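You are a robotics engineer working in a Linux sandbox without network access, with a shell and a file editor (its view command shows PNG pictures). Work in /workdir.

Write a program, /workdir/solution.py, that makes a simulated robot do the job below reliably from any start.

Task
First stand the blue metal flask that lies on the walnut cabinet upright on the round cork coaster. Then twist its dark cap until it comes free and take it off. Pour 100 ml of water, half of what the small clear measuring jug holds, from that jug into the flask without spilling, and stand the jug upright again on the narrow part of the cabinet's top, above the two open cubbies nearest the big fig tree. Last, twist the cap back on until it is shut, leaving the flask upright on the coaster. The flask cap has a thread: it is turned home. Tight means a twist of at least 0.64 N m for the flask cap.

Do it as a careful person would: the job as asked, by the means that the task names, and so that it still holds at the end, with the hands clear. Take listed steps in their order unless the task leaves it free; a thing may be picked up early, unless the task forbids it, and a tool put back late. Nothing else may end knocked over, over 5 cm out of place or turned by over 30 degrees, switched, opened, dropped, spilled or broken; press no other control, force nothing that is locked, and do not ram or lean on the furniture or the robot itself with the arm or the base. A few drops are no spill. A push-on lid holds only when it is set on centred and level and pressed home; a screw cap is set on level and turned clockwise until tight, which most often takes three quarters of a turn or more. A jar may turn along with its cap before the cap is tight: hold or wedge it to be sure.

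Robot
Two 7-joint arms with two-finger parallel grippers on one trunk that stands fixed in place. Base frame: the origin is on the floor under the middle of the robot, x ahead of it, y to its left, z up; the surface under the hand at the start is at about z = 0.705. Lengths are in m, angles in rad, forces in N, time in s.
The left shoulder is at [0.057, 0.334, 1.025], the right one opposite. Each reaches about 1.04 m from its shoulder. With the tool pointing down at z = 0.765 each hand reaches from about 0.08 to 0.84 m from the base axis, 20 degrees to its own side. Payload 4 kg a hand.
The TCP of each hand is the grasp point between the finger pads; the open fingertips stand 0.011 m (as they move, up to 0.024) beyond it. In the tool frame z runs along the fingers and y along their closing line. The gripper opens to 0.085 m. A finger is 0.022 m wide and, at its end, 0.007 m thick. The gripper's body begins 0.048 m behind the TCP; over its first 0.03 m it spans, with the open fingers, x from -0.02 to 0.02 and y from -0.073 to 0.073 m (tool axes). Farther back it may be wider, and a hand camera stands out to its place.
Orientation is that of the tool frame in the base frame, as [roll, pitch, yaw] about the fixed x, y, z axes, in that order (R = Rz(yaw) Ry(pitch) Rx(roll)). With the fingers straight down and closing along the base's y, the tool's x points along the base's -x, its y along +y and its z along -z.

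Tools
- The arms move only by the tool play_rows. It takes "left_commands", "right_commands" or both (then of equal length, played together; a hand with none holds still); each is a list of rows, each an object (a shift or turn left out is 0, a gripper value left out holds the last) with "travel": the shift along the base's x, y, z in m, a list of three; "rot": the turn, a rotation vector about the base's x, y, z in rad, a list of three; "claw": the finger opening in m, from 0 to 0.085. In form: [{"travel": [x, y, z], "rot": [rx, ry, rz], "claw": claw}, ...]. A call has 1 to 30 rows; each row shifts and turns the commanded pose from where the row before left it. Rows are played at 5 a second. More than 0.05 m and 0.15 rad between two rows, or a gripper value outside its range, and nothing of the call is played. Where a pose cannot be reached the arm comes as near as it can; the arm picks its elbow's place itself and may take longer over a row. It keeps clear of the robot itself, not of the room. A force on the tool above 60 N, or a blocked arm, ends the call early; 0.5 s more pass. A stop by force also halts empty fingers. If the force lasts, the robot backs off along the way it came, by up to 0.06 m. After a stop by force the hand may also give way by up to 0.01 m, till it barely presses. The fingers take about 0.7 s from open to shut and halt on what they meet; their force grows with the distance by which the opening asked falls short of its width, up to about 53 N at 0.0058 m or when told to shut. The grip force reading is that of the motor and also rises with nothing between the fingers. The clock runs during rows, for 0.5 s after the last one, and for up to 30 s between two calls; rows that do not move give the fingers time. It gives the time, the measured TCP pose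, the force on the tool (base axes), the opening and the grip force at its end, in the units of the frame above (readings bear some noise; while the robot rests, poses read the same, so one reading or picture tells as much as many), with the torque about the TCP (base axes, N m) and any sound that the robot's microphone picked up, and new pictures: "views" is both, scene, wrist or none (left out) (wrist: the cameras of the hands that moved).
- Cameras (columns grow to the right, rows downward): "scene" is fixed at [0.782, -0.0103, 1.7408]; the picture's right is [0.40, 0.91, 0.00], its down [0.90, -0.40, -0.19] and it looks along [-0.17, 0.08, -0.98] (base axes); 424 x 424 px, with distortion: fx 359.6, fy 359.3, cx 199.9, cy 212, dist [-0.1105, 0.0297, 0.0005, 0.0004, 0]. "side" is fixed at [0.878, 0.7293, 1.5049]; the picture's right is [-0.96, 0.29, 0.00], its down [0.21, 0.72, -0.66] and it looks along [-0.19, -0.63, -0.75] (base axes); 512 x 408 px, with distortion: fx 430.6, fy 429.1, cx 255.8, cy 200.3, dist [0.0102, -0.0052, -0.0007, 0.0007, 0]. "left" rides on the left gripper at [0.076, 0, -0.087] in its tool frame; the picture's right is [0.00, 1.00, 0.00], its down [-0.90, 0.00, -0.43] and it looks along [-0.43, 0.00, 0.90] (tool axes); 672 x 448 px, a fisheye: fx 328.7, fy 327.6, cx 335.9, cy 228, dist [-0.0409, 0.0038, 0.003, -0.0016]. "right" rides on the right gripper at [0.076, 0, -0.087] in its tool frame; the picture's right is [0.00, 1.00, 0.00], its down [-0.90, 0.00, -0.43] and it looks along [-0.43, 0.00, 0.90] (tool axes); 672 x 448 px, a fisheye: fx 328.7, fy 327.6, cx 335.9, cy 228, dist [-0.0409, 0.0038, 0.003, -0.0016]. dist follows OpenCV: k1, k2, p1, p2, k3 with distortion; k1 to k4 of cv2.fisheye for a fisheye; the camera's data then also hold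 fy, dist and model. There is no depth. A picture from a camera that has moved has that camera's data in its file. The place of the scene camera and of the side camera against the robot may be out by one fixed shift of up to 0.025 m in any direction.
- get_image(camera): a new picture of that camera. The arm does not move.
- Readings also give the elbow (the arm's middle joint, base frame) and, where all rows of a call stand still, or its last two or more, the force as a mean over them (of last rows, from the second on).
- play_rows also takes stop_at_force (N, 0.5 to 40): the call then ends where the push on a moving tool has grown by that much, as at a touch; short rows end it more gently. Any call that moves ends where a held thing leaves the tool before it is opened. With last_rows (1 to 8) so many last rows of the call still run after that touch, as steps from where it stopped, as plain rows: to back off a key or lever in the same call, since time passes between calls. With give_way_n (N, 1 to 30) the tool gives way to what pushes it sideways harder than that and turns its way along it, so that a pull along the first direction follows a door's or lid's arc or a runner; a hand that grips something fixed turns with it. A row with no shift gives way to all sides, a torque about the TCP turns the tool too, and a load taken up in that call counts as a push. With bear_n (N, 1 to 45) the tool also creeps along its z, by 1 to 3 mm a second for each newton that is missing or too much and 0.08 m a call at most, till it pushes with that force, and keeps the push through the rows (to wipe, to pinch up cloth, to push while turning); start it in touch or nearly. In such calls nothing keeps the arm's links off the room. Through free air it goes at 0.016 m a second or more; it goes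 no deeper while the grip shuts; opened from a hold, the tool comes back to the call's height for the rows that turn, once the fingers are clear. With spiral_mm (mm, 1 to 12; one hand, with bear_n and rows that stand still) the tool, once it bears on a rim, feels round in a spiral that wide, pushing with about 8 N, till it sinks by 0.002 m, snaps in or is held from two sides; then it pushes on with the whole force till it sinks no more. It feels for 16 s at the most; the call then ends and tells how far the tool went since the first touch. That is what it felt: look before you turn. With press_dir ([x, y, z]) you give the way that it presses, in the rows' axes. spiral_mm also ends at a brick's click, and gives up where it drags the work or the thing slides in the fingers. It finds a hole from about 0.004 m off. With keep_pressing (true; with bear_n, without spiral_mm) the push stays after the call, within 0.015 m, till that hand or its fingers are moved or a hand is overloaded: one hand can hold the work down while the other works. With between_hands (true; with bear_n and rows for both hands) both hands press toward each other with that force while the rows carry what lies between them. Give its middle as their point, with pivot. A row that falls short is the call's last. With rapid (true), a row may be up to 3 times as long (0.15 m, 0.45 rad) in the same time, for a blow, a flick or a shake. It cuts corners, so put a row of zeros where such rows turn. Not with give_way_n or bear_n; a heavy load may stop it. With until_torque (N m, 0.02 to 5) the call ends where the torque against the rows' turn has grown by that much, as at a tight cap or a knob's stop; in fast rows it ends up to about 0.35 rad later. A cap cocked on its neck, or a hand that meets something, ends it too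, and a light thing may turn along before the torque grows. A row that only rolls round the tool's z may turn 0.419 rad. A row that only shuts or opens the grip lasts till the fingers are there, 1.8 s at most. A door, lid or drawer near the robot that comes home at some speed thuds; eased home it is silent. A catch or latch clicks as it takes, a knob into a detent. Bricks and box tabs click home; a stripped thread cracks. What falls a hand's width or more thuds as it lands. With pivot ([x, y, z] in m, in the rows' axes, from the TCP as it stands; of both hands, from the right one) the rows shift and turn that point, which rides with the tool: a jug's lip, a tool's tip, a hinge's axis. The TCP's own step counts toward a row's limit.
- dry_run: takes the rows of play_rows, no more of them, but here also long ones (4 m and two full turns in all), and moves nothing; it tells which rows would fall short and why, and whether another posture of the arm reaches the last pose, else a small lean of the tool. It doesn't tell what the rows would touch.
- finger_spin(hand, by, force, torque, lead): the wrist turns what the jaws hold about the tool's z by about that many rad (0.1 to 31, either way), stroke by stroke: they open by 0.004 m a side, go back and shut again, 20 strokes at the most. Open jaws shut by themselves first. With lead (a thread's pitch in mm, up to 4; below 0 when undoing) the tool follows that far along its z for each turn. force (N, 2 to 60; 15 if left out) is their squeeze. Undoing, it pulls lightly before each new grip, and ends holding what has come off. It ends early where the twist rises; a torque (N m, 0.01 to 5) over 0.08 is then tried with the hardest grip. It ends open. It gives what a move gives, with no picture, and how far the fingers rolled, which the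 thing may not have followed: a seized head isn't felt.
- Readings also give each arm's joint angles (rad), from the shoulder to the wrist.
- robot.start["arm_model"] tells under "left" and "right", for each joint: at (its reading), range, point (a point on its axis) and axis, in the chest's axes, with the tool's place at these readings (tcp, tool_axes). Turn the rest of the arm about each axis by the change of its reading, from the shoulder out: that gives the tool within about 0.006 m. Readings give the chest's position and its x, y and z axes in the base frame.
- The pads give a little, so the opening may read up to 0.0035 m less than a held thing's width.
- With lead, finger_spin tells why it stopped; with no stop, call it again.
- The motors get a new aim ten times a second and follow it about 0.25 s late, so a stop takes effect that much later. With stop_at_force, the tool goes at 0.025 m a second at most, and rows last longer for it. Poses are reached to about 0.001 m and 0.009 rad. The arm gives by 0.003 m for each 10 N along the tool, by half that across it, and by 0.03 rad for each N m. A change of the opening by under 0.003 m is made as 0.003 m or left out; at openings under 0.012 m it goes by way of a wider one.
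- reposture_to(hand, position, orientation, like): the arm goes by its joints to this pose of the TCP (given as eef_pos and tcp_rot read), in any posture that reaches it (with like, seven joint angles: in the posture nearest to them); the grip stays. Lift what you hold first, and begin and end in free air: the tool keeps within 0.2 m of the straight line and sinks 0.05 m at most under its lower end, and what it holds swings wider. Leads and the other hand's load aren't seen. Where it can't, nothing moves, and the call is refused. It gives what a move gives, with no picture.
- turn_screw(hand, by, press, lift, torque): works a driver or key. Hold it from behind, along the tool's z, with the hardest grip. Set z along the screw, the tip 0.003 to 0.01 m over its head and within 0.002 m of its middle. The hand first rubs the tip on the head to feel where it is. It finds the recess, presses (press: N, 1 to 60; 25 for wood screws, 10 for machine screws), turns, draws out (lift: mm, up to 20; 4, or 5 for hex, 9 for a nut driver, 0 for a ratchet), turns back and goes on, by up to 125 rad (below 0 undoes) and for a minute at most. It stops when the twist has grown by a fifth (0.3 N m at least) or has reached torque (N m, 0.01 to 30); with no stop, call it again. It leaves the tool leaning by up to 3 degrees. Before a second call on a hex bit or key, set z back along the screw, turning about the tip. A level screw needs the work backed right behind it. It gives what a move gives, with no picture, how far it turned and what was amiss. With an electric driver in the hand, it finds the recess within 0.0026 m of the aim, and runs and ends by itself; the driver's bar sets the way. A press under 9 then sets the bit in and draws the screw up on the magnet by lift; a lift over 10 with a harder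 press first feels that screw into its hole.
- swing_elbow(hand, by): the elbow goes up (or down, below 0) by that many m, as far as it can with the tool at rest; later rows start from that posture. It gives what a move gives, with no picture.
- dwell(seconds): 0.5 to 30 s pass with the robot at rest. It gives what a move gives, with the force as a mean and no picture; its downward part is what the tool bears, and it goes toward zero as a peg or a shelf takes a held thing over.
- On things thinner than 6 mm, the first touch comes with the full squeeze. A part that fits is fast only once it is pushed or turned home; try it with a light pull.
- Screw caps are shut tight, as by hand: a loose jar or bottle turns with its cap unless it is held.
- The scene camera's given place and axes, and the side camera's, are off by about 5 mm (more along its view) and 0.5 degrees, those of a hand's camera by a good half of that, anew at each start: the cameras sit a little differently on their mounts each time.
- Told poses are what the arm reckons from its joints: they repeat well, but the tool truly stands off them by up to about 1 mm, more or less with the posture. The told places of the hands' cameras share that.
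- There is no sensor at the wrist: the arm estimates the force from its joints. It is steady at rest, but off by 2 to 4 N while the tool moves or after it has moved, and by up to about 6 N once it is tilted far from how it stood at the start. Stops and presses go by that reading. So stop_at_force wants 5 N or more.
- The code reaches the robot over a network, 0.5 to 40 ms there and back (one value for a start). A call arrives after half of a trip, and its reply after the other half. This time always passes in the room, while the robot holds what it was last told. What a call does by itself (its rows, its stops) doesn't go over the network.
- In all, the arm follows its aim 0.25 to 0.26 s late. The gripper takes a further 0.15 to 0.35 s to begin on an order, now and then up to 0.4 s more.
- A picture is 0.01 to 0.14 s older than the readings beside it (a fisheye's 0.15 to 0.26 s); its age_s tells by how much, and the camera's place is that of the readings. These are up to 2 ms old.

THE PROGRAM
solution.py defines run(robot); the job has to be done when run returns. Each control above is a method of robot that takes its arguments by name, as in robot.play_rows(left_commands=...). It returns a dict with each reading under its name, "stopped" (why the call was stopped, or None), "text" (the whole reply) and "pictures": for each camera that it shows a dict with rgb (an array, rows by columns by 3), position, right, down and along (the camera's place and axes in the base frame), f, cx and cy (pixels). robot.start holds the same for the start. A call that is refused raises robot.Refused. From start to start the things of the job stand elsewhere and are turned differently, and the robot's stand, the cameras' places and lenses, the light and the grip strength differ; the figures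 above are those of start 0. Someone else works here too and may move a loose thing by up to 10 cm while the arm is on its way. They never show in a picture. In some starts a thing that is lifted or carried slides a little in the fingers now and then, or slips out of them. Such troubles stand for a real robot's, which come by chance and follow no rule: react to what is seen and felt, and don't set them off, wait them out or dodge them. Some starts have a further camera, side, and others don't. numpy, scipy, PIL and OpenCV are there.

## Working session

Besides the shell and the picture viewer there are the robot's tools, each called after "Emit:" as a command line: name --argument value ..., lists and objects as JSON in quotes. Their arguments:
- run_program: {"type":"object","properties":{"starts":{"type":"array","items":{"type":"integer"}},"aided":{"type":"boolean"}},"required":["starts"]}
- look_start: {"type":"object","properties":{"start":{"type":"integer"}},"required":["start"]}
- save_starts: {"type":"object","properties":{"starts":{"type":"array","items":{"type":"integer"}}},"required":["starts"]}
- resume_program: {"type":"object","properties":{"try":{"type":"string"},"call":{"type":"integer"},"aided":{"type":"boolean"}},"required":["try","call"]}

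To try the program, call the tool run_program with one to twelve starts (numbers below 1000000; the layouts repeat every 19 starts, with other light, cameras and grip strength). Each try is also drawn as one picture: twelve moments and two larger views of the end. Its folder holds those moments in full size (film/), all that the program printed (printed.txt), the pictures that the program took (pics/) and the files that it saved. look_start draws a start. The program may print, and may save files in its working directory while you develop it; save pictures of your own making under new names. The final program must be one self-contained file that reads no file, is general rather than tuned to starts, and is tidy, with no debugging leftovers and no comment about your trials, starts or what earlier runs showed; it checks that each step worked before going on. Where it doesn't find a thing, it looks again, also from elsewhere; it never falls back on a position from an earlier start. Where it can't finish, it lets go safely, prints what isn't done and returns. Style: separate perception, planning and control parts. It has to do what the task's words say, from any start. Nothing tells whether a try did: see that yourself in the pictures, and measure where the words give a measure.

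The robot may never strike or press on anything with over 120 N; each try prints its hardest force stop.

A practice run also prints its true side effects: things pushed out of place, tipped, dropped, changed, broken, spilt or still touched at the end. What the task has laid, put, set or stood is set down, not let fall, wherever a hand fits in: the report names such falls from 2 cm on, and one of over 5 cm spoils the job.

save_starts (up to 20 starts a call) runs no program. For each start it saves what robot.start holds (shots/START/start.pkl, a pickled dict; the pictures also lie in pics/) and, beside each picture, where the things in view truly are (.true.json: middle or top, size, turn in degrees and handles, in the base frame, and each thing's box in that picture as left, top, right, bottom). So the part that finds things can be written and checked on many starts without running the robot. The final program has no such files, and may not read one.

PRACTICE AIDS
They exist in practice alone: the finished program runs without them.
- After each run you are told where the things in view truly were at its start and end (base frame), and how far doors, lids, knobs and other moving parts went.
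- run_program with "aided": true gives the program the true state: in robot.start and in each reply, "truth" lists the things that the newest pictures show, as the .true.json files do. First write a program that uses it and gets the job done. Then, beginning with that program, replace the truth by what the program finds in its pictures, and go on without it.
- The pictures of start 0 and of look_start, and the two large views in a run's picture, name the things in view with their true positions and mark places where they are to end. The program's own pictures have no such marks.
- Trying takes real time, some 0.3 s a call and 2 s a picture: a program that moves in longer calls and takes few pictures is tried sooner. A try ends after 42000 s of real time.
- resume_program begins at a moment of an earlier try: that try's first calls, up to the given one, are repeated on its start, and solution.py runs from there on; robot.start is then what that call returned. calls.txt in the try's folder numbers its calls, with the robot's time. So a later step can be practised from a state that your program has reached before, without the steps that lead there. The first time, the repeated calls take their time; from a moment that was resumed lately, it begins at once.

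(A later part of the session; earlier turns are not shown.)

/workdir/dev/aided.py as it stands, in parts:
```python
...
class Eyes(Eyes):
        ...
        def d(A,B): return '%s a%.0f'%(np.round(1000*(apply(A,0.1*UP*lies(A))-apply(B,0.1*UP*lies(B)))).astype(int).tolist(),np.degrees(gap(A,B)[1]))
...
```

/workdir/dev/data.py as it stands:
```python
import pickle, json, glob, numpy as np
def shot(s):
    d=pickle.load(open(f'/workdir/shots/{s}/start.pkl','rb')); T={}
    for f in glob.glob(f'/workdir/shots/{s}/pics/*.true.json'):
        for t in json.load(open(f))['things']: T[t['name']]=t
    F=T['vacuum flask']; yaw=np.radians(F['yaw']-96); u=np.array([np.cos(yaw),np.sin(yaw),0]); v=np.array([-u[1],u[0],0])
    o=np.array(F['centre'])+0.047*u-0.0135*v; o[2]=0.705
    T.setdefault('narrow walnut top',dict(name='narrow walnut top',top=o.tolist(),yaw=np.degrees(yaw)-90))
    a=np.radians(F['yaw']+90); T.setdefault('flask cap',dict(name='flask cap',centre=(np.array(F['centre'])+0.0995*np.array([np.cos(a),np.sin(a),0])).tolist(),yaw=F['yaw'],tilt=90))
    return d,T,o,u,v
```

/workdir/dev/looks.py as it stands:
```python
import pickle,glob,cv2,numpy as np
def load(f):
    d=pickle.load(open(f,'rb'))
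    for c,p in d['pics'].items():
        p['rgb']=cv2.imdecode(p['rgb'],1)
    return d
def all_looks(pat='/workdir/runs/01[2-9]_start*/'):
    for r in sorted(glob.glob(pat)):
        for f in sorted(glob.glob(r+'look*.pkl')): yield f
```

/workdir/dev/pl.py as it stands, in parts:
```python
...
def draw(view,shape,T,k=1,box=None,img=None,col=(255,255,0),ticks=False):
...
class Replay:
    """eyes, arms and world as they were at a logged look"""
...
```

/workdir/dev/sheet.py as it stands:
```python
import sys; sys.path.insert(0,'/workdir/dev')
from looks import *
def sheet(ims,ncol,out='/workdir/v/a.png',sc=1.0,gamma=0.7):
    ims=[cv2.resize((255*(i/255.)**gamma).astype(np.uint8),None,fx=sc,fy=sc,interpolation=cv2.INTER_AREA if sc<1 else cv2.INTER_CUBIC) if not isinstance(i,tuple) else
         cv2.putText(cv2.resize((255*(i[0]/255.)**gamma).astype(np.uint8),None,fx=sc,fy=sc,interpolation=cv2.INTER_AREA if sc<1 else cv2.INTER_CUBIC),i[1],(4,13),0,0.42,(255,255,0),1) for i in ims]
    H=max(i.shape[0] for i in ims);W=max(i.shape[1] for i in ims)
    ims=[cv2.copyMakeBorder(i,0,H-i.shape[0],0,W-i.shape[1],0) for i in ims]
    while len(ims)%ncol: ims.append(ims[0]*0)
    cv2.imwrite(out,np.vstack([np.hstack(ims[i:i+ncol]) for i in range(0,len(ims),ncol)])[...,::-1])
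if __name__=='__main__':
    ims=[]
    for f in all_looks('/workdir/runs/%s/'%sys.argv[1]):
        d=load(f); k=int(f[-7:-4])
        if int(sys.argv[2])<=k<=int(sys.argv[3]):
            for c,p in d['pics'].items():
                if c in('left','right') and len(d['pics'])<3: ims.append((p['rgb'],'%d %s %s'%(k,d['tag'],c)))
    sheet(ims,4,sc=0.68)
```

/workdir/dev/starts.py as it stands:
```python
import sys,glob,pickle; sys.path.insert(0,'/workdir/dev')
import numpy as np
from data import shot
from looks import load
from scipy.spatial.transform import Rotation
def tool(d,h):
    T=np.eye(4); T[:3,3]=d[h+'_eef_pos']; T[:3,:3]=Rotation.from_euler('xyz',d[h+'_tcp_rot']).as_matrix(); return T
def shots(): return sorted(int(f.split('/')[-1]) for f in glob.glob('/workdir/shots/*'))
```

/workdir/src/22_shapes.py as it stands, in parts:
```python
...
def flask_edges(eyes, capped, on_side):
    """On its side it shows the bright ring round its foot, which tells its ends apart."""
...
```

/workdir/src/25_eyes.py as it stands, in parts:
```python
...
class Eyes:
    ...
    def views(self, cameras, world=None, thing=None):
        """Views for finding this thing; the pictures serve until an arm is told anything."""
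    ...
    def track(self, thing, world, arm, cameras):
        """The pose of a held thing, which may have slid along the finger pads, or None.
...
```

Emit:
run_program --starts '[57,58,60,63,66,69]' --aided true

```text
start 57: the program ran to its end; ended at 427 s after 213 calls; force stops 0; side effects: none; picture: runs/020_start57/film.png
truly, at the start (base frame, m): vacuum flask middle [0.763, 0.182, 0.738], turned 96.0 degrees; coaster middle [0.683, 0.012, 0.708], turned -175.0 degrees; measuring jug middle [0.743, -0.153, 0.777], turned 179.0 degrees; narrow walnut top top [0.81, 0.168, 0.705], turned -90.0 degrees; flask cap middle [0.664, 0.172, 0.738], turned 96.0 degrees
truly, at the end (base frame, m): vacuum flask middle [0.683, 0.012, 0.812], turned -107.0 degrees; coaster middle [0.685, 0.011, 0.708], turned -175.0 degrees; measuring jug middle [0.743, -0.153, 0.777], turned 179.0 degrees; narrow walnut top top [0.81, 0.168, 0.705], turned -90.0 degrees; flask cap middle [0.683, 0.012, 0.912], turned 39.0 degrees; dark cloth middle [0.804, -0.403, 0.721], its own corners [[0.783, -0.383, 0.706], [0.733, -0.44, 0.721], [0.861, -0.51, 0.706], [0.863, -0.363, 0.706]], 37% lying open
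Not done: pour 100 ml into it. real 788 s

start 58: the program ran to its end; ended at 425 s after 245 calls; force stops 0; side effects: none; picture: runs/020_start58/film.png
truly, at the start (base frame, m): vacuum flask middle [0.863, 0.082, 0.738], turned 96.0 degrees; coaster middle [0.844, -0.075, 0.708], turned 179.0 degrees; measuring jug middle [0.822, -0.241, 0.777], turned -17.0 degrees; narrow walnut top top [0.91, 0.068, 0.705], turned -90.0 degrees; flask cap middle [0.764, 0.072, 0.738], turned 96.0 degrees
truly, at the end (base frame, m): vacuum flask middle [0.843, -0.075, 0.812], turned -111.0 degrees; coaster middle [0.846, -0.077, 0.708], turned 179.0 degrees; measuring jug middle [0.822, -0.241, 0.777], turned -17.0 degrees; narrow walnut top top [0.91, 0.068, 0.705], turned -90.0 degrees; flask cap middle [0.843, -0.075, 0.912], turned 19.0 degrees; dark cloth middle [0.904, -0.503, 0.721], its own corners [[0.883, -0.483, 0.706], [0.833, -0.54, 0.721], [0.961, -0.61, 0.706], [0.963, -0.463, 0.706]], 37% lying open
Not done: pour 100 ml into it. real 742 s

start 60: the program ran to its end; ended at 409 s after 214 calls; force stops 0; side effects: none; picture: runs/020_start60/film.png
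truly, at the start (base frame, m): vacuum flask middle [0.763, 0.082, 0.738], turned 96.0 degrees; coaster middle [0.699, -0.226, 0.708], turned -157.0 degrees; measuring jug middle [0.901, -0.113, 0.777], turned 159.0 degrees; narrow walnut top top [0.81, 0.068, 0.705], turned -90.0 degrees; flask cap middle [0.664, 0.072, 0.738], turned 96.0 degrees
truly, at the end (base frame, m): vacuum flask middle [0.696, -0.23, 0.812], turned -115.0 degrees; coaster middle [0.698, -0.225, 0.708], turned -156.0 degrees; measuring jug middle [0.901, -0.113, 0.777], turned 159.0 degrees; narrow walnut top top [0.81, 0.068, 0.705], turned -90.0 degrees; flask cap middle [0.696, -0.23, 0.912], turned -4.0 degrees; dark cloth middle [0.804, -0.503, 0.721], its own corners [[0.783, -0.483, 0.706], [0.733, -0.54, 0.721], [0.861, -0.61, 0.706], [0.863, -0.463, 0.706]], 37% lying open
Not done: pour 100 ml into it. real 691 s

start 63: the program ran to its end; ended at 531 s after 324 calls; force stops 0; side effects: none; picture: runs/020_start63/film.png
truly, at the start (base frame, m): vacuum flask middle [0.863, 0.132, 0.738], turned 96.0 degrees; coaster middle [0.971, -0.07, 0.708], turned -99.0 degrees; measuring jug middle [0.813, -0.185, 0.777], turned -89.0 degrees; narrow walnut top top [0.91, 0.118, 0.705], turned -90.0 degrees
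truly, at the end (base frame, m): vacuum flask middle [0.967, -0.071, 0.812], turned -119.0 degrees; coaster middle [0.973, -0.07, 0.708], turned -99.0 degrees; measuring jug middle [0.813, -0.185, 0.777], turned -89.0 degrees; narrow walnut top top [0.91, 0.118, 0.705], turned -90.0 degrees; flask cap middle [0.967, -0.071, 0.912], turned -91.0 degrees; dark cloth middle [0.904, -0.453, 0.721], its own corners [[0.883, -0.433, 0.706], [0.833, -0.49, 0.721], [0.961, -0.56, 0.706], [0.963, -0.413, 0.706]], 37% lying open
Not done: pour 100 ml into it. real 922 s

start 66: the program ran to its end; ended at 566 s after 332 calls; force stops 0; side effects: none; picture: runs/020_start66/film.png
truly, at the start (base frame, m): vacuum flask middle [0.813, 0.082, 0.738], turned 96.0 degrees; coaster middle [0.916, -0.034, 0.708], turned 85.0 degrees; measuring jug middle [0.854, -0.18, 0.777], turned 13.0 degrees; narrow walnut top top [0.86, 0.068, 0.705], turned -90.0 degrees; flask cap middle [0.714, 0.072, 0.738], turned 96.0 degrees
truly, at the end (base frame, m): vacuum flask middle [0.91, -0.035, 0.812], turned -93.0 degrees; coaster middle [0.915, -0.036, 0.708], turned 86.0 degrees; measuring jug middle [0.854, -0.18, 0.777], turned 13.0 degrees; narrow walnut top top [0.86, 0.068, 0.705], turned -90.0 degrees; flask cap middle [0.91, -0.035, 0.912], turned 3.0 degrees; dark cloth middle [0.854, -0.503, 0.721], its own corners [[0.833, -0.483, 0.706], [0.783, -0.54, 0.721], [0.911, -0.61, 0.706], [0.913, -0.463, 0.706]], 37% lying open
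Trouble: the left hand finds no way to the cap. Not done: pour 100 ml into it. real 955 s

start 69: the program ran to its end; ended at 730 s after 310 calls; force stops 0; side effects: none; picture: runs/020_start69/film.png
truly, at the start (base frame, m): vacuum flask middle [0.516, 0.704, 0.738], turned 141.0 degrees; coaster middle [0.676, 0.695, 0.708], turned -51.0 degrees; measuring jug middle [0.612, 0.522, 0.777], turned 101.0 degrees; narrow walnut top top [0.56, 0.728, 0.705], turned -45.0 degrees; flask cap middle [0.453, 0.627, 0.738], turned 141.0 degrees
truly, at the end (base frame, m): vacuum flask middle [0.698, 0.554, 0.738], turned 56.0 degrees; coaster middle [0.678, 0.697, 0.708], turned -52.0 degrees; measuring jug middle [0.611, 0.522, 0.777], turned 102.0 degrees; narrow walnut top top [0.56, 0.728, 0.705], turned -45.0 degrees
truly, parts that move: first walnut drawer slides from 0 (shut) to 270 (open) mm: 0 at the start, 0 to 0 on the way, 0 at the end
Trouble: the right hand finds no way to a place for the cap. Trouble: the flask is out of reach. Trouble: the flask is out of reach. Trouble: the flask is out of reach. Trouble: the flask is out of reach. Trouble: the flask is out of reach. Trouble: the flask is out of reach. Trouble: the flask is out of reach. Not done: stand the flask on the coaster; pour 100 ml into it. real 1240 s
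```

```bash
cd /workdir && for s in 57 58 60 63 66; do echo == $s; grep BREAK runs/020_start$s/log.txt | awk '{printf "%s:%s/%s/%.0f ", $3,$7,$9,$11-$13}'; echo; done; grep -E "gauge" runs/020_start*/log.txt | sed -E 's/runs.020_//; s/.log.txt: +look[0-9]+ gauge//' | tr '\n' ';'
```

```text
== 57
0.0:0.29/0.06/130 1.4:-0.11/0.24/130 2.9:-0.55/0.92/130 4.3:-0.31/0.78/130 5.7:-0.44/0.77/131 7.2:-0.69/1.04/132 8.6:-0.57/0.92/133 10.0:-0.74/1.10/135 11.5:-0.75/0.99/137 12.9:-0.39/0.87/138 14.3:-0.37/0.80/140 15.8:-0.39/0.65/141 17.2:-0.05/0.32/143 18.6:-0.16/0.35/144 
== 58
0.0:0.28/-0.39/111 1.4:0.08/0.25/112 2.9:0.20/-0.19/114 4.3:0.27/-0.21/114 5.7:-0.34/0.53/115 7.2:-0.19/0.36/116 8.6:-0.85/0.96/118 10.0:-0.98/1.01/119 11.5:-0.77/0.93/121 12.9:-0.84/0.73/122 14.3:-0.17/0.15/124 15.8:-0.06/0.22/125 17.2:0.17/0.05/127 18.6:-0.37/0.43/128 
== 60
0.0:0.00/0.18/94 1.4:-0.08/0.08/94 2.9:-0.50/0.67/94 4.3:-0.09/0.52/96 5.7:-0.33/0.57/97 7.2:-1.03/1.43/97 8.6:-0.97/1.39/98 10.0:-0.84/1.42/99 11.5:-0.89/1.33/101 12.9:-0.62/1.11/103 14.3:-0.46/0.89/104 15.8:-0.51/0.77/106 17.2:-0.51/0.82/109 18.6:-0.16/0.59/110 
== 63
0.0:0.30/-0.59/18 1.4:-0.25/0.07/17 2.9:-0.45/0.13/18 4.3:-0.11/-0.22/17 5.7:0.03/-0.31/18 7.2:0.28/-0.48/18 8.6:-1.14/0.70/20 10.0:0.14/-0.22/20 11.5:-0.53/0.61/21 12.9:-0.88/0.60/23 14.3:0.02/-0.14/24 15.8:0.12/-0.48/25 17.2:-0.06/-0.24/27 18.6:-0.34/0.17/27 
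== 66
0.0:-0.24/0.77/86 1.4:0.33/0.39/86 2.9:0.10/0.62/86 4.3:-0.17/0.65/86 5.7:-0.61/1.12/86 7.2:-0.46/0.81/86 8.6:-0.59/0.98/86 10.0:-1.07/1.36/86 11.5:0.29/0.41/88 12.9:0.28/0.48/88 14.3:-0.18/1.18/90 15.8:0.26/0.51/91 17.2:0.21/0.39/93 18.6:-0.91/1.52/94 
start57 right 196.40781006785974 level 31.1;start57 right 197.44042819424408 level 31.3;start58 right 198.4915947585619 level 31.4;start58 right 199.47619634788114 level 31.5;start60 right 196.02348008982813 level 31.1;start60 right 198.12026246780906 level 31.4;start63 right 198.49723244062093 level 31.4;start63 right 200.5286399785733 level 31.7;start66 right 197.5523007707892 level 31.3;start66 right 197.7052260522271 level 31.3;start69 left 197.5119319832834 level 31.3;start69 left 197.09531350478358 level 31.2;
```

```bash
cd /workdir && grep -nE "STEP|Trouble" runs/020_start69/log.txt | head -20; n=$(grep -n "Trouble" runs/020_start69/log.txt | head -1 | cut -d: -f1); sed -n "$((n-14)),$((n+40))p" runs/020_start69/log.txt | sed -E 's/ M\[[^]]*\]//' | cut -c1-280
```

```text
14:STEP measure_fill worker None t9
28:STEP share_out worker None t40
32:STEP stand_flask worker left t40
58:STEP open_flask worker left t120
104:Trouble: the right hand finds no way to a place for the cap.
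126:STEP share_out worker left t295
131:STEP stand_flask worker left t295
157:STEP shut_flask worker left t353
324:STEP stand_flask worker left t722
325:Trouble: the flask is out of reach.
334:STEP share_out worker left t729
338:STEP stand_flask worker left t729
339:Trouble: the flask is out of reach.
346:STEP share_out worker left t729
350:STEP stand_flask worker left t729
351:Trouble: the flask is out of reach.
358:STEP share_out worker left t729
362:STEP stand_flask worker left t729
363:Trouble: the flask is out of reach.
370:STEP share_out worker left t729
  #82 t221.6 play r n12 [0.6675, -0.0159, 0.9153] o0.0852 F[0.4, 0.6, 0.1] q[1.11, 0.86, 0.64, 1.44, 0.39, 0.56, -1.36] | lag[-1, 0, 2] cap[0.667, -0.016, 0.909] y129 t0
  #83 t223.4 play r n1 [0.6674, -0.0161, 0.9156] o0.0655 F[-1.9, 0.2, 4.9] q[1.11, 0.86, 0.64, 1.44, 0.39, 0.57, -1.36] | lag[-1, 0, 2] flask[0.667, -0.016, 0.807] y-142 t0
  #84 t226.8 play r n13 [0.6677, -0.0164, 0.9171] o0.0655 F[-3.0, -1.2, 1.1] q[-0.38, 1.32, -1.5, 1.39, 1.05, 0.8, 0.37] | lag[0, 0, 3] HELD cap d[-2, -1, 2] dt0 | cap[0.667, -0.016, 0.91] y-141 t0
  #85 t228.4 play r n5 [0.6682, -0.0157, 0.92] o0.0655 F[0.1, -1.1, -11.4] q[-0.38, 1.31, -1.5, 1.39, 1.05, 0.79, 0.36] | lag[0, 0, -2] HELD cap d[-2, 0, 2] dt0 | flask[0.668, -0.016, 0.81] y-142 t0 cap[0.668, -0.016, 0.913] y-141 t0
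  #86 t229.9 play r n5 [0.6685, -0.0153, 0.9173] o0.0655 F[-1.2, -0.1, -0.4] q[-0.38, 1.31, -1.49, 1.39, 1.05, 0.79, 0.37] | lag[0, 1, 3] HELD cap d[-2, -1, 2] dt0 | flask[0.668, -0.015, 0.807] y-142 t0 cap[0.668, -0.015, 0.91] y-141 t0
  #87 t231.2 play r n1 [0.6683, -0.0162, 0.9162] o0.0852 F[-0.3, -1.9, 0.9] q[-0.38, 1.31, -1.49, 1.39, 1.05, 0.79, 0.37] | lag[0, 0, 2]
  #88 t234.6 play r n12 [0.6681, -0.0161, 0.9163] o0.0852 F[-0.4, 0.8, 0.5] q[1.15, 0.88, 0.74, 1.44, 0.24, 0.55, -1.25] | lag[0, 0, 2]
  #89 t236.4 play r n1 [0.6677, -0.0162, 0.9166] o0.0655 F[-0.2, 1.9, -0.4] q[1.16, 0.88, 0.74, 1.44, 0.24, 0.55, -1.25] | lag[0, 0, 2] flask[0.668, -0.016, 0.807] y-142 t0 cap[0.667, -0.016, 0.91] y-141 t0
  #90 t239.8 play r n13 [0.6676, -0.0162, 0.9181] o0.0655 F[0.1, -2.4, 2.5] q[-0.37, 1.21, -1.34, 1.4, 0.84, 0.69, 0.48] | lag[0, 0, 3] HELD cap d[-2, -1, 2] dt0 | flask[0.667, -0.016, 0.807] y-142 t0 cap[0.667, -0.016, 0.911] y-51 t0
  #91 t241.3 play r n5 [0.6682, -0.0167, 0.9252] o0.0655 F[0.7, -2.0, -1.9] q[-0.37, 1.2, -1.35, 1.39, 0.83, 0.7, 0.48] | lag[0, -1, 2] HELD cap d[-2, 0, 2] dt0 | cap[0.668, -0.017, 0.918] y-51 t0
  #92 t243.0 play r n5 [0.668, -0.0166, 0.9625] o0.0655 F[0.1, -0.6, -2.0] q[-0.37, 1.16, -1.38, 1.35, 0.79, 0.76, 0.48] | lag[0, -1, 2] HELD cap d[-3, -1, 2] dt0 | cap[0.667, -0.017, 0.955] y-51 t0
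  #93 t244.0 play r n2 [0.6679, -0.016, 0.9607] o0.0655 F[-0.5, -1.2, -1.3] q[-0.36, 1.16, -1.39, 1.34, 0.78, 0.78, 0.5] | lag[0, 0, 0] HELD cap d[-2, 0, 2] dt0 | cap[0.668, -0.016, 0.954] y-51 t0
  #94 t247.2 play r n12 [0.6683, -0.0151, 0.9609] o0.0655 F[-0.2, 1.6, 0.1] q[1.09, 0.78, 0.62, 1.39, 0.38, 0.66, -1.29] | lag[0, 1, 0] HELD cap d[-2, 0, 1] dt0 | cap[0.668, -0.015, 0.954] y-141 t0
  #95 t248.9 play r n5 [0.5729, 0.0148, 0.9607] o0.0655 F[0.2, -1.0, -0.2] q[1.35, 0.72, 0.7, 1.56, 0.42, 0.69, -1.45] | lag[0, 0, 0] HELD cap d[-2, 0, 2] dt0 | cap[0.573, 0.015, 0.954] y-141 t0
Trouble: the right hand finds no way to a place for the cap.
  #96 t256.2 play r n5 [0.5723, 0.0142, 1.0009] o0.0655 F[-0.5, 0.6, -2.6] q[1.34, 0.66, 0.7, 1.5, 0.42, 0.78, -1.4] | lag[0, 0, 0] HELD cap d[-2, 0, 2] dt0 | cap[0.572, 0.014, 0.994] y-141 t0
  look37 track cap right ok 0.65 n48 lean 0.0 slide [-1, 0, 1] a0.0 ERR [1, -1, 0] dt0.0 (3.0s)
  #99 t262.3 play r n15 [0.7035, -0.1222, 1.0005] o0.0655 F[-1.5, -0.7, -1.1] q[-0.25, 0.62, -0.7, 1.62, 0.43, 0.27, 0.02] | lag[0, 0, 0] HELD cap d[-2, 0, 1] dt0 | flask[0.667, -0.015, 0.807] y-142 t0 cap[0.703, -0.122, 0.993] y-90 t0
  look38 track cap right ok 0.70 n48 lean 0.2 slide [0, 0, 0] a0.0 ERR [1, 0, -1] dt0.2 (3.3s)
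  #102 t269.0 play r n22 [0.703, -0.1219, 0.7555] o0.0655 F[-0.8, -2.1, 0.6] q[0.02, 0.99, -0.25, 1.77, 0.41, -0.35, 0.05] | lag[0, 0, -1] HELD cap d[-1, 0, 1] dt0 | cap[0.703, -0.122, 0.748] y-90 t0
  #103 t271.7 play r n11 [0.7037, -0.1211, 0.7329] o0.0655 F[-1.7, -1.2, 5.6] q[0.05, 1.04, -0.22, 1.76, 0.41, -0.39, 0.04] | lag[1, 1, 3] HELD cap d[-1, 0, 0] dt0 | cap[0.703, -0.122, 0.726] y-90 t0
  look39 track cap right ok 0.64 n48 lean 0.1 slide [0, 0, 0] a0.0 ERR [2, 0, 0] dt0.1 (2.8s)
  #106 t275.3 play r n1 [0.7035, -0.1211, 0.733] o0.0852 F[0.2, -0.9, 0.5] q[0.05, 1.04, -0.22, 1.76, 0.41, -0.39, 0.04] | lag[0, 1, 4] cap[0.703, -0.122, 0.725] y-90 t0
  #107 t277.9 play r n10 [0.6431, -0.1603, 0.7997] o0.0852 F[0.5, 0.5, -1.5] q[-0.05, 0.83, -0.25, 2.01, 0.45, -0.42, 0.04] | lag[-1, 0, -1]
  #108 t279.9 play l n1 [0.6675, -0.0151, 0.7643] o0.0852 F[-5.7, 1.1, -4.4] q[0.01, 1.36, -0.43, 1.81, 0.54, -1.11, 0.37] | lag[1, 0, 1] flask[0.667, -0.015, 0.806] y-142 t0
  #109 t282.4 play l n10 [0.5976, 0.0532, 0.7844] o0.0852 F[-5.5, -1.0, -4.7] q[-0.11, 1.32, -0.38, 2.11, 0.63, -1.31, 0.46] | lag[1, 0, 0]
  #110 t286.7 play r n18 [0.6253, 0.2019, 1.212] o0.0852 F[0.7, -4.0, 0.3] q[0.04, 1.08, -1.57, 0.85, 0.56, 0.87, 0.65] | lag[0, 0, -1]
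  #111 t289.2 play l n5 [0.5703, 0.0662, 0.9046] o0.0852 F[-5.7, -0.5, -4.9] q[-0.18, 0.98, -0.47, 2.32, 0.55, -1.21, 0.39] | lag[0, -1, 0]
  #112 t293.8 repo l n0 [0.4016, 0.7653, 0.9793] o0.0852 F[-4.5, 1.0, -4.4] q[-1.43, 0.78, 0.02, 1.61, 1.92, -1.39, -0.77] |
  look40 locate flask left ok 0.62 n123 d0.94 at [0.673, -0.024, 0.705] moved [5, -8, 0] a0 ERR [6, -9, 0] a0 (2.5s)
  look41 locate jug left ok 0.60 n193 d0.53 at [0.617, 0.508, 0.705] moved [2, 0, 0] a2 ERR [2, 0, 0] a0 (0.1s)
  look42 locate coaster scene ok 0.82 n72 d1.48 at [0.673, 0.695, 0.711] moved [-4, 1, 0] a0 ERR [-4, 0, 0] a0 (0.9s)
  look43 locate flask scene NONE 0.00 n0 (0.1s)
  look44 locate jug scene ok 0.73 n174 d1.49 at [0.614, 0.509, 0.705] moved [0, 0, 0] a1 ERR [-1, 1, 0] a1 (0.1s)
  look45 locate cap scene NONE 0.00 n0 (0.0s)
  look46 locate coaster scene ok 0.82 n72 d1.48 at [0.673, 0.695, 0.711] moved [-4, 1, 0] a0 ERR [-4, 0, 0] a0 (0.1s)
STEP share_out worker left t295
  look47 locate flask scene NONE 0.00 n0 (0.1s)
  look48 locate jug scene ok 0.73 n174 d1.49 at [0.614, 0.509, 0.705] moved [0, 0, 0] a1 ERR [-1, 1, 0] a1 (0.1s)
  look49 locate cap scene NONE 0.00 n0 (0.0s)
  look50 locate coaster scene ok 0.82 n72 d1.48 at [0.673, 0.695, 0.711] moved [-4, 1, 0] a0 ERR [-4, 0, 0] a0 (0.1s)
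STEP stand_flask worker left t295
  #116 t303.4 play r n5 [0.6333, 0.2814, 1.1221] o0.0852 F[1.0, -4.2, 0.0] q[0.19, 1.23, -1.52, 0.82, 0.64, 0.74, 0.68] | lag[0, 0, -2]
  #117 t304.3 play r n2 [0.6332, 0.2817, 1.1254] o0.0852 F[1.6, -3.2, 0.3] q[0.19, 1.22, -1.51, 0.83, 0.64, 0.72, 0.67] | lag[0, 0, 1]
  #118 t307.7 play r n11 [0.593, -0.097, 1.2928] o0.0852 F[0.4, -2.7, 0.6] q[-0.66, 1.16, -1.98, 1.2, 0.39, 1.02, 0.78] | lag[0, 0, 1]
  #119 t314.0 repo l n0 [0.6072, 0.0554, 0.879] o0.0852 F[-5.2, -1.3, -4.0] q[0.12, 0.87, -0.04, 2.14, 0.76, -1.1, -0.08] |
  look51 locate flask left ok 0.63 n119 d0.31 at [0.669, -0.016, 0.705] moved [1, -1, 0] a0 ERR [2, -1, 0] a0 (2.4s)
  #122 t318.1 play l n12 [0.6683, -0.0169, 0.8443] o0.0852 F[-5.5, -0.9, -4.5] q[0.23, 1.0, -0.08, 1.87, 0.66, -0.96, -0.13] | lag[-1, 0, -1]
  #123 t320.0 play l n1 [0.6687, -0.0166, 0.8446] o0.0636 F[-5.2, -0.5, -4.3] q[0.23, 1.0, -0.08, 1.87, 0.66, -0.97, -0.12] | lag[0, 0, 0] flask[0.667, -0.015, 0.807] y-142 t0
  look52 locate jug scene ok 0.68 n174 d1.49 at [0.614, 0.508, 0.705] moved [0, 0, 0] a1 ERR [0, 1, 0] a1 (2.8s)
  look53 locate cap scene NONE 0.00 n0 (0.0s)
  look54 locate coaster scene ok 0.81 n72 d1.48 at [0.673, 0.695, 0.711] moved [-4, 1, 0] a0 ERR [-4, 0, 0] a0 (0.1s)
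  look55 locate coaster right ok 0.65 n72 d1.10 at [0.679, 0.707, 0.711] moved [2, 13, 0] a0 ERR [2, 12, 0] a0 (1.1s)
  #127 t328.2 play l n30 [0.6668, 0.1752, 1.1244] o0.0636 F[-6.8, -0.7, -7.0] q[-0.22, 0.32, -0.22, 1.94, 1.23, -0.6, -0.85] | lag[0, 0, -1] HELD flask d[-1, 0, -2] dt0 | flask[0.665, 0.176, 1.086] y-128 t0
  #128 t334.3 play l n28 [0.68, 0.7063, 1.1238] o0.0636 F[-4.3, 1.3, -6.0] q[-0.75, 0.55, 0.15, 1.53, 1.5, -0.83, -1.2] | lag[1, 0, -1] HELD flask d[-1, 0, -2] dt0 | flask[0.678, 0.706, 1.085] y-91 t0
```

View /workdir/runs/020_start69/film.png

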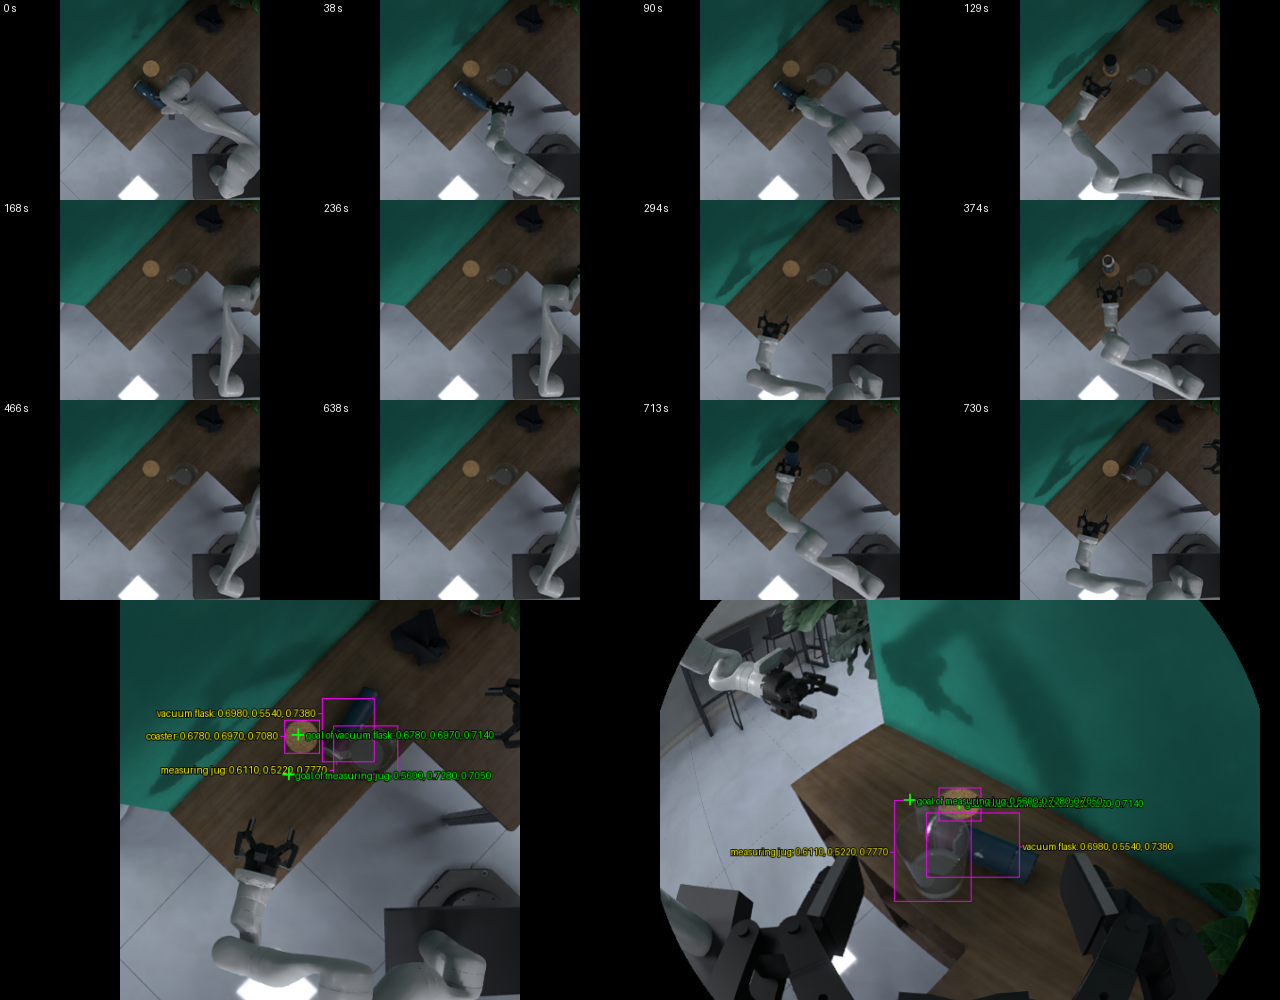

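```bash
cd /workdir && sed -n "296,326p" runs/020_start69/log.txt | grep -v BREAK | cut -c1-300; grep BREAK runs/020_start69/log.txt | awk '{printf "%s:%s/%s/%.0f ", $3,$7,$9,$11-$13}'
```

```text
  #276 t667.2 play r n2 [0.6672, -0.0141, 0.9117] o0.0660 F[1.3, 0.8, 3.6] M[0.11, 0.2, -0.34] q[0.47, 0.71, -0.15, 1.43, 0.53, 0.57, -0.74] | lag[0, 0, 1] HELD cap d[-2, 1, 0] dt0 | flask[0.666, -0.014, 0.807] y-145 t0 cap[0.666, -0.015, 0.906] y-171 t0
  #277 t668.6 play r n1 [0.6679, -0.0146, 0.9107] o0.0852 F[-1.0, -0.1, 0.2] M[0.09, -0.15, 0.08] q[0.46, 0.71, -0.16, 1.43, 0.53, 0.56, -0.72] | lag[0, 0, 0] flask[0.667, -0.015, 0.807] y-146 t0 cap[0.667, -0.015, 0.906] y-172 t0
  #278 t671.1 play r n10 [0.6187, -0.0253, 0.9977] o0.0852 F[0.7, -0.6, 0.3] M[0.09, 0.15, 0.03] q[0.45, 0.52, -0.22, 1.48, 0.47, 0.71, -0.68] | lag[0, 0, 1]
  #279 t674.2 play r n12 [0.6338, 0.2825, 1.1249] o0.0852 F[1.1, -4.0, 0.9] M[0.09, 0.17, 0.27] q[0.21, 1.12, -1.23, 0.82, 0.24, 0.68, 0.86] | lag[1, 0, 0] flask[0.666, -0.015, 0.807] y-146 t0 cap[0.666, -0.015, 0.906] y-172 t0
  look82 locate jug scene ok 0.68 n174 d1.49 at [0.615, 0.508, 0.705] moved [0, 0, 0] a1 ERR [0, 1, 0] a1 (2.5s)
  look83 locate coaster scene ok 0.81 n72 d1.48 at [0.673, 0.695, 0.711] moved [-3, -1, 0] a0 ERR [-4, 0, 0] a0 (0.1s)
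  look84 locate coaster right ok 0.71 n72 d0.69 at [0.678, 0.701, 0.711] moved [2, 5, 0] a0 ERR [1, 6, 0] a0 (1.2s)
  #283 t678.1 play r n8 [0.616, 0.1165, 1.311] o0.0852 F[0.7, -3.7, 0.0] M[0.2, 0.11, 0.3] q[-0.07, 0.86, -1.38, 0.74, 0.15, 1.06, 0.79] | lag[0, 0, 0]
  #284 t684.7 play l n30 [0.6647, 0.1786, 1.0435] o0.0643 F[-4.8, -1.0, -7.8] M[-0.25, -0.62, 0.26] q[-0.2, 0.54, -0.35, 2.2, 0.39, -0.9, 0.0] | lag[0, 0, -1] HELD flask d[0, 0, 0] dt0 | flask[0.664, 0.179, 1.085] y-142 t0 cap[0.664, 0.179, 1.185] y-168 t0
  #285 t690.8 play l n27 [0.6781, 0.6952, 1.0427] o0.0643 F[-4.7, 0.0, -7.1] M[-0.03, -0.69, -0.12] q[-1.01, 0.83, -0.13, 1.46, 1.54, -1.07, -0.87] | lag[1, 0, -2] HELD flask d[0, 1, 0] dt0 | flask[0.677, 0.695, 1.084] y-131 t0 cap[0.676, 0.695, 1.184] y-157 t0
  #286 t691.7 play l n2 [0.6773, 0.6958, 1.0451] o0.0643 F[-4.6, 0.6, -6.8] M[0.06, -0.56, -0.24] q[-1.01, 0.82, -0.13, 1.45, 1.55, -1.07, -0.89] | lag[0, 0, 0] HELD flask d[0, 0, 0] dt0 | flask[0.677, 0.696, 1.087] y-131 t0 cap[0.677, 0.696, 1.186] y-157 t0
  look85 track flask left ok 0.54 n47 lean 0.4 slide [0, 0, 0] a0.5 ERR [0, -1, -1] dt0.4 (3.0s)
  #289 t698.8 play l n23 [0.677, 0.6957, 0.797] o0.0643 F[-5.4, 0.1, -7.1] M[-0.06, -0.75, -0.09] q[-1.01, 1.29, -0.13, 1.38, 1.41, -1.1, -0.46] | lag[0, 0, 1] HELD flask d[0, 1, 1] dt0 | flask[0.677, 0.695, 0.838] y-131 t1 cap[0.678, 0.696, 0.938] y-157 t1
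  #290 t701.5 play l n11 [0.6773, 0.6954, 0.7711] o0.0643 F[-5.4, -0.6, -5.3] M[0.04, -0.74, 0.09] q[-1.01, 1.35, -0.13, 1.35, 1.41, -1.11, -0.43] | lag[0, -1, 2] HELD flask d[0, 0, 0] dt0 | flask[0.677, 0.695, 0.813] y-131 t1 cap[0.677, 0.695, 0.912] y-157 t1
  look86 track flask left ok 0.62 n53 lean 23.3 slide [-15, -2, 24] a23.4 ERR [-23, -2, 9] dt23.3 (3.8s)
  #293 t705.8 play l n9 [0.6671, 0.6965, 0.8236] o0.0643 F[-3.2, -0.7, -7.3] M[-0.04, -0.68, 0.1] q[-0.83, 1.02, 0.07, 1.41, 1.69, -0.87, -0.92] | lag[0, 0, 1] HELD flask d[22, 2, -7] dt23 | flask[0.683, 0.692, 0.861] y-129 t24 cap[0.722, 0.682, 0.952] y-155 t24
  #294 t708.5 play l n11 [0.6671, 0.6961, 0.796] o0.0643 F[-3.2, 0.4, -7.1] M[-0.21, -0.6, -0.06] q[-0.85, 1.07, 0.04, 1.4, 1.66, -0.85, -0.86] | lag[0, -1, 1] HELD flask d[22, 3, -8] dt23 | flask[0.683, 0.691, 0.834] y-129 t24 cap[0.722, 0.681, 0.925] y-155 t24
  look87 track flask left ok 0.49 n78 lean 9.5 slide [-39, 0, 3] a9.3 ERR [-61, -3, 14] dt-14.5 (3.1s)
  #297 t712.8 play l n8 [0.6807, 0.6924, 0.8594] o0.0643 F[-3.7, -0.5, -7.3] M[-0.11, -0.71, -0.01] q[-0.9, 1.03, -0.03, 1.44, 1.58, -0.92, -0.78] | lag[0, -1, 1] HELD flask d[61, 3, -14] dt14 | flask[0.69, 0.689, 0.9] y-130 t15 cap[0.714, 0.683, 0.996] y-156 t15
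  #298 t715.5 play l n11 [0.6807, 0.6925, 0.8322] o0.0643 F[-3.5, -0.7, -7.0] M[0.02, -0.66, 0.07] q[-0.91, 1.08, -0.04, 1.43, 1.55, -0.92, -0.73] | lag[0, 0, 1] HELD flask d[61, 3, -14] dt14 | flask[0.69, 0.689, 0.872] y-130 t15 cap[0.714, 0.683, 0.969] y-156 t15
  look88 track flask left ok 0.43 n102 lean 0.2 slide [-8, 0, 3] a0.3 ERR [-69, -3, 18] dt-14.8 (3.4s)
  #301 t718.8 play l n1 [0.681, 0.6927, 0.8328] o0.0852 F[-3.4, -0.4, -4.6] M[-0.12, -0.57, -0.03] q[-0.91, 1.08, -0.04, 1.43, 1.55, -0.92, -0.73] | lag[0, 0, 1] flask[0.765, 0.654, 0.749] y-120 t87 coaster[0.678, 0.696, 0.708] y-52 t0 cap[0.852, 0.605, 0.754] y-121 t87
  #302 t721.3 play l n10 [0.5944, 0.7149, 0.8774] o0.0852 F[-3.0, -0.1, -5.6] M[-0.17, -0.72, 0.04] q[-1.04, 0.95, 0.0, 1.57, 1.65, -1.04, -0.72] | lag[0, 0, 1] flask[0.698, 0.554, 0.738] y56 t90 coaster[0.678, 0.697, 0.708] y-52 t0 jug[0.611, 0.522, 0.777] y102 t0 cap[0.78, 0.498, 0.738] y56 t90
  look89 locate flask left ok 0.51 n79 d0.28 at [0.618, 0.61, 0.738] moved [25, -142, 27] a95 ERR [2, 1, 0] a180 (3.2s)
  look90 locate coaster left ok 0.81 n72 d0.30 at [0.679, 0.697, 0.711] moved [3, 1, 0] a0 ERR [1, 0, 0] a0 (0.1s)
  look91 locate flask scene ok 0.60 n109 d1.45 at [0.612, 0.612, 0.738] moved [-7, 2, 0] a0 ERR [-5, 3, 0] a180 (1.9s)
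  look92 locate jug scene ok 0.73 n173 d1.49 at [0.613, 0.508, 0.705] moved [-1, 0, 0] a0 ERR [-1, 0, 0] a1 (0.1s)
  look93 locate coaster scene ok 0.83 n72 d1.48 at [0.675, 0.697, 0.711] moved [-4, 0, 0] a0 ERR [-3, 0, 0] a0 (0.1s)
STEP stand_flask worker left t722
Trouble: the flask is out of reach.
  #306 t725.9 play r n8 [0.6359, 0.282, 1.1264] o0.0852 F[-0.3, -4.0, 2.2] M[0.0, 0.15, 0.21] q[0.21, 1.13, -1.24, 0.81, 0.26, 0.68, 0.86] | lag[1, 0, 0]
0.0:0.09/0.35/316 1.4:-0.80/0.83/316 2.9:-0.29/0.33/317 4.3:-0.37/0.15/318 5.7:-0.44/0.36/319 7.2:-1.18/1.25/320 8.6:-0.93/1.02/322 10.0:-1.18/1.27/322 11.5:-1.07/1.12/324 12.9:-1.03/1.10/-34 14.3:-0.81/0.84/-32 15.8:-0.59/0.53/-31 17.2:-0.68/0.81/-29 18.6:-0.63/0.82/-28 
```

```bash
cd /workdir && n=$(grep -n "Trouble" runs/020_start66/log.txt | head -1 | cut -d: -f1); sed -n "$((n-12)),$((n+14))p" runs/020_start66/log.txt | sed -E 's/ M\[[^]]*\]//' | cut -c1-250; echo; grep -E "oM" runs/020_start63/log.txt | sed -E 's/ q\[[^]]*\]//; s/HELD.*\|//; s/STOP stopped in (row [0-9]+)[^|]*/STOP \1/' | cut -c1-260 | tail -6
```

```text
  REFUSED reposture_to it found no way there; nothing moved
  REFUSED reposture_to it found no way there; nothing moved
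  REFUSED reposture_to it found no way there; nothing moved
  REFUSED reposture_to it found no way there; nothing moved
  #47 t93.1 repo r n0 [0.7427, 0.0196, 1.1485] o0.0851 F[-0.1, -3.0, -1.1] q[0.04, 1.2, -0.14, 0.81, 1.35, -1.55, 1.37] |
  #48 t94.5 repo r n0 [0.7592, 0.0121, 1.217] o0.0851 F[0.6, -2.1, -2.3] q[0.05, 1.23, -0.3, 0.87, 1.07, -1.56, 1.37] |
  #49 t96.9 repo r n0 [0.8275, -0.0633, 1.2408] o0.0851 F[-1.6, -5.8, -2.2] q[0.1, 1.29, -0.61, 1.02, 0.48, -1.57, 1.36] |
  #50 t100.9 repo r n0 [0.7997, -0.0267, 0.928] o0.0851 F[-2.2, -2.4, 0.0] q[0.16, 1.37, -1.26, 1.31, -0.66, -1.5, 1.34] |
  #51 t102.4 play r n5 [0.8276, -0.0151, 0.8086] o0.0851 F[-1.4, -3.2, -1.2] q[0.22, 1.58, -1.18, 1.13, -0.51, -1.39, 1.26] | lag[0, 1, 0]
  look33 locate flask right ok 0.57 n61 d0.24 at [0.918, -0.033, 0.711] moved [0, 0, 0] a0 ERR [0, 1, 0] a0 (2.0s)
  #54 t106.1 play r n10 [0.9177, -0.033, 0.7704] o0.0851 F[-1.3, -2.5, -0.9] q[0.28, 1.68, -1.16, 0.7, -0.51, -1.07, 1.38] | lag[-1, 0, -1]
  #55 t107.9 play r n1 [0.9186, -0.0335, 0.7711] o0.0648 F[-2.2, -3.3, -1.5] q[0.28, 1.68, -1.16, 0.69, -0.51, -1.06, 1.38] | lag[0, 0, 0] flask[0.918, -0.033, 0.812] y-104 t0 cap[0.918, -0.033, 0.912] y-104 t0
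Trouble: the left hand finds no way to the cap.
  #56 t109.3 play r n1 [0.9185, -0.0334, 0.7711] o0.0851 F[-1.5, -2.7, -1.3] q[0.28, 1.68, -1.16, 0.69, -0.51, -1.06, 1.38] | lag[0, 0, 0]
  #57 t111.8 play r n10 [0.8277, -0.0165, 0.8085] o0.0851 F[-0.9, -3.1, 0.2] q[0.22, 1.57, -1.16, 1.13, -0.52, -1.39, 1.24] | lag[0, -1, 0]
  #58 t114.8 play r n7 [0.7349, -0.054, 1.0281] o0.0851 F[-1.9, -3.1, -2.1] q[0.08, 1.2, -1.39, 1.54, -0.79, -1.67, 1.36] | lag[0, 0, 0]
  #59 t119.5 repo r n0 [0.9102, -0.0391, 1.11] o0.0851 F[-1.2, -2.6, 0.4] q[-0.21, 1.15, -1.14, 1.16, -0.41, -0.3, 1.25] |
  #60 t124.1 repo r n0 [0.8145, -0.2431, 1.0237] o0.0851 F[0.2, -1.8, -1.1] q[-0.5, 1.13, -0.94, 0.78, -0.13, 1.06, 1.31] |
  look34 locate flask left ok 0.79 n123 d0.50 at [0.918, -0.034, 0.711] moved [0, 0, 0] a0 ERR [0, -1, 0] a0 (1.8s)
  look35 locate jug left ok 0.54 n161 d0.60 at [0.84, -0.184, 0.705] moved [1, 1, 0] a1 ERR [0, -1, 0] a1 (0.1s)
  look36 locate coaster scene ok 0.74 n48 d1.08 at [0.916, -0.035, 0.711] moved [0, -1, 0] a0 ERR [0, -1, 0] a0 (0.6s)
  look37 locate flask scene ok 0.78 n123 d1.08 at [0.918, -0.034, 0.711] moved [0, -1, 0] a0 ERR [0, -1, 0] a0 (0.1s)
  look38 locate jug scene ok 0.68 n174 d1.11 at [0.841, -0.183, 0.705] moved [2, 3, 0] a0 ERR [1, 1, 0] a1 (0.1s)
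STEP share_out worker right t125
  look39 locate flask scene ok 0.78 n123 d1.08 at [0.918, -0.034, 0.711] moved [0, -1, 0] a0 ERR [0, -1, 0] a0 (0.1s)
  look40 locate jug scene ok 0.68 n174 d1.11 at [0.841, -0.183, 0.705] moved [2, 3, 0] a0 ERR [1, 1, 0] a1 (0.1s)
STEP open_flask worker right t125

  #247 t416.1 play r n6 [0.9709, -0.0734, 0.9214] o0.0656 F[1.0, -2.5, 2.3] M[-0.47, 0.07, 0.15] | lag[0, -2, 5] oM[-0.14, 0.03, -0.16]  cap[0.972, -0.073, 0.913] y-27 t1
  #251 t422.6 play r n6 [0.9709, -0.0729, 0.9211] o0.0660 F[1.1, -2.6, 2.6] M[-0.39, 0.29, 0.2] | lag[0, -1, 5] oM[-0.12, 0.19, -0.32]  flask[0.971, -0.072, 0.813] y-123 t1 cap[0.973, -0.072, 0.913] y-51 t1
  #255 t429.1 play r n6 [0.9707, -0.0729, 0.9211] o0.0656 F[0.4, -2.0, 1.5] M[-0.77, 0.14, 0.04] | lag[0, -1, 5] oM[-0.12, 0.12, -0.28]  flask[0.971, -0.072, 0.813] y-123 t1 cap[0.973, -0.073, 0.913] y-76 t1
  #259 t435.5 play r n6 [0.9705, -0.0726, 0.9214] o0.0656 F[0.3, -2.5, 2.7] M[-0.43, 0.39, 0.9] | lag[0, -1, 6] oM[-0.26, 0.15, -1.0]  flask[0.971, -0.072, 0.813] y-124 t1 cap[0.972, -0.072, 0.913] y-98 t1
  #263 t441.6 play r n6 [0.9698, -0.0715, 0.9215] o0.0660 F[1.6, -1.2, 1.5] M[-0.34, 0.44, 0.08] STOP row 3| lag[-1, 0, 6] oM[-0.35, -0.02, -0.16]  flask[0.971, -0.071, 0.813] y-124 t1 cap[0.972, -0.07, 0.913] y-104 t1
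  #267 t447.2 play r n6 [0.9697, -0.0709, 0.9173] o0.0652 F[2.0, 0.1, 0.8] M[-0.24, 0.36, 0.38] STOP row 3| lag[-1, 1, 2] oM[-0.3, 0.0, -0.53]  flask[0.97, -0.07, 0.813] y-125 t1 cap[0.971, -0.07, 0.912] y-108 t1
```

```bash
cd /workdir && cat > /tmp/t.py <<'E'
import sys; sys.path.insert(0,'/workdir/dev')
from pl import *
ims=[]
for k in (85,86,87,88):
    r=Replay('runs/020_start69',k); a=r.arms['left']; w=r.world
    p=r.eyes.track('flask',w,a,['left']); f=r.eyes.last
    v=r.eyes.views(['left'],w,'flask')[0]
    sh=lambda e:flask_edges(e,True,False)
    ims+=[(r.d['pics']['left']['rgb'],str(k)),(draw(v,sh,a.held,3),'held'),(draw(v,sh,f.pose,3),'fit %.2f n%d ev%.1f'%(f.score,f.count,f.evidence))]
sheet(ims,3,sc=0.7)
E
python3 /tmp/t.py
```

```text
(no output)
```

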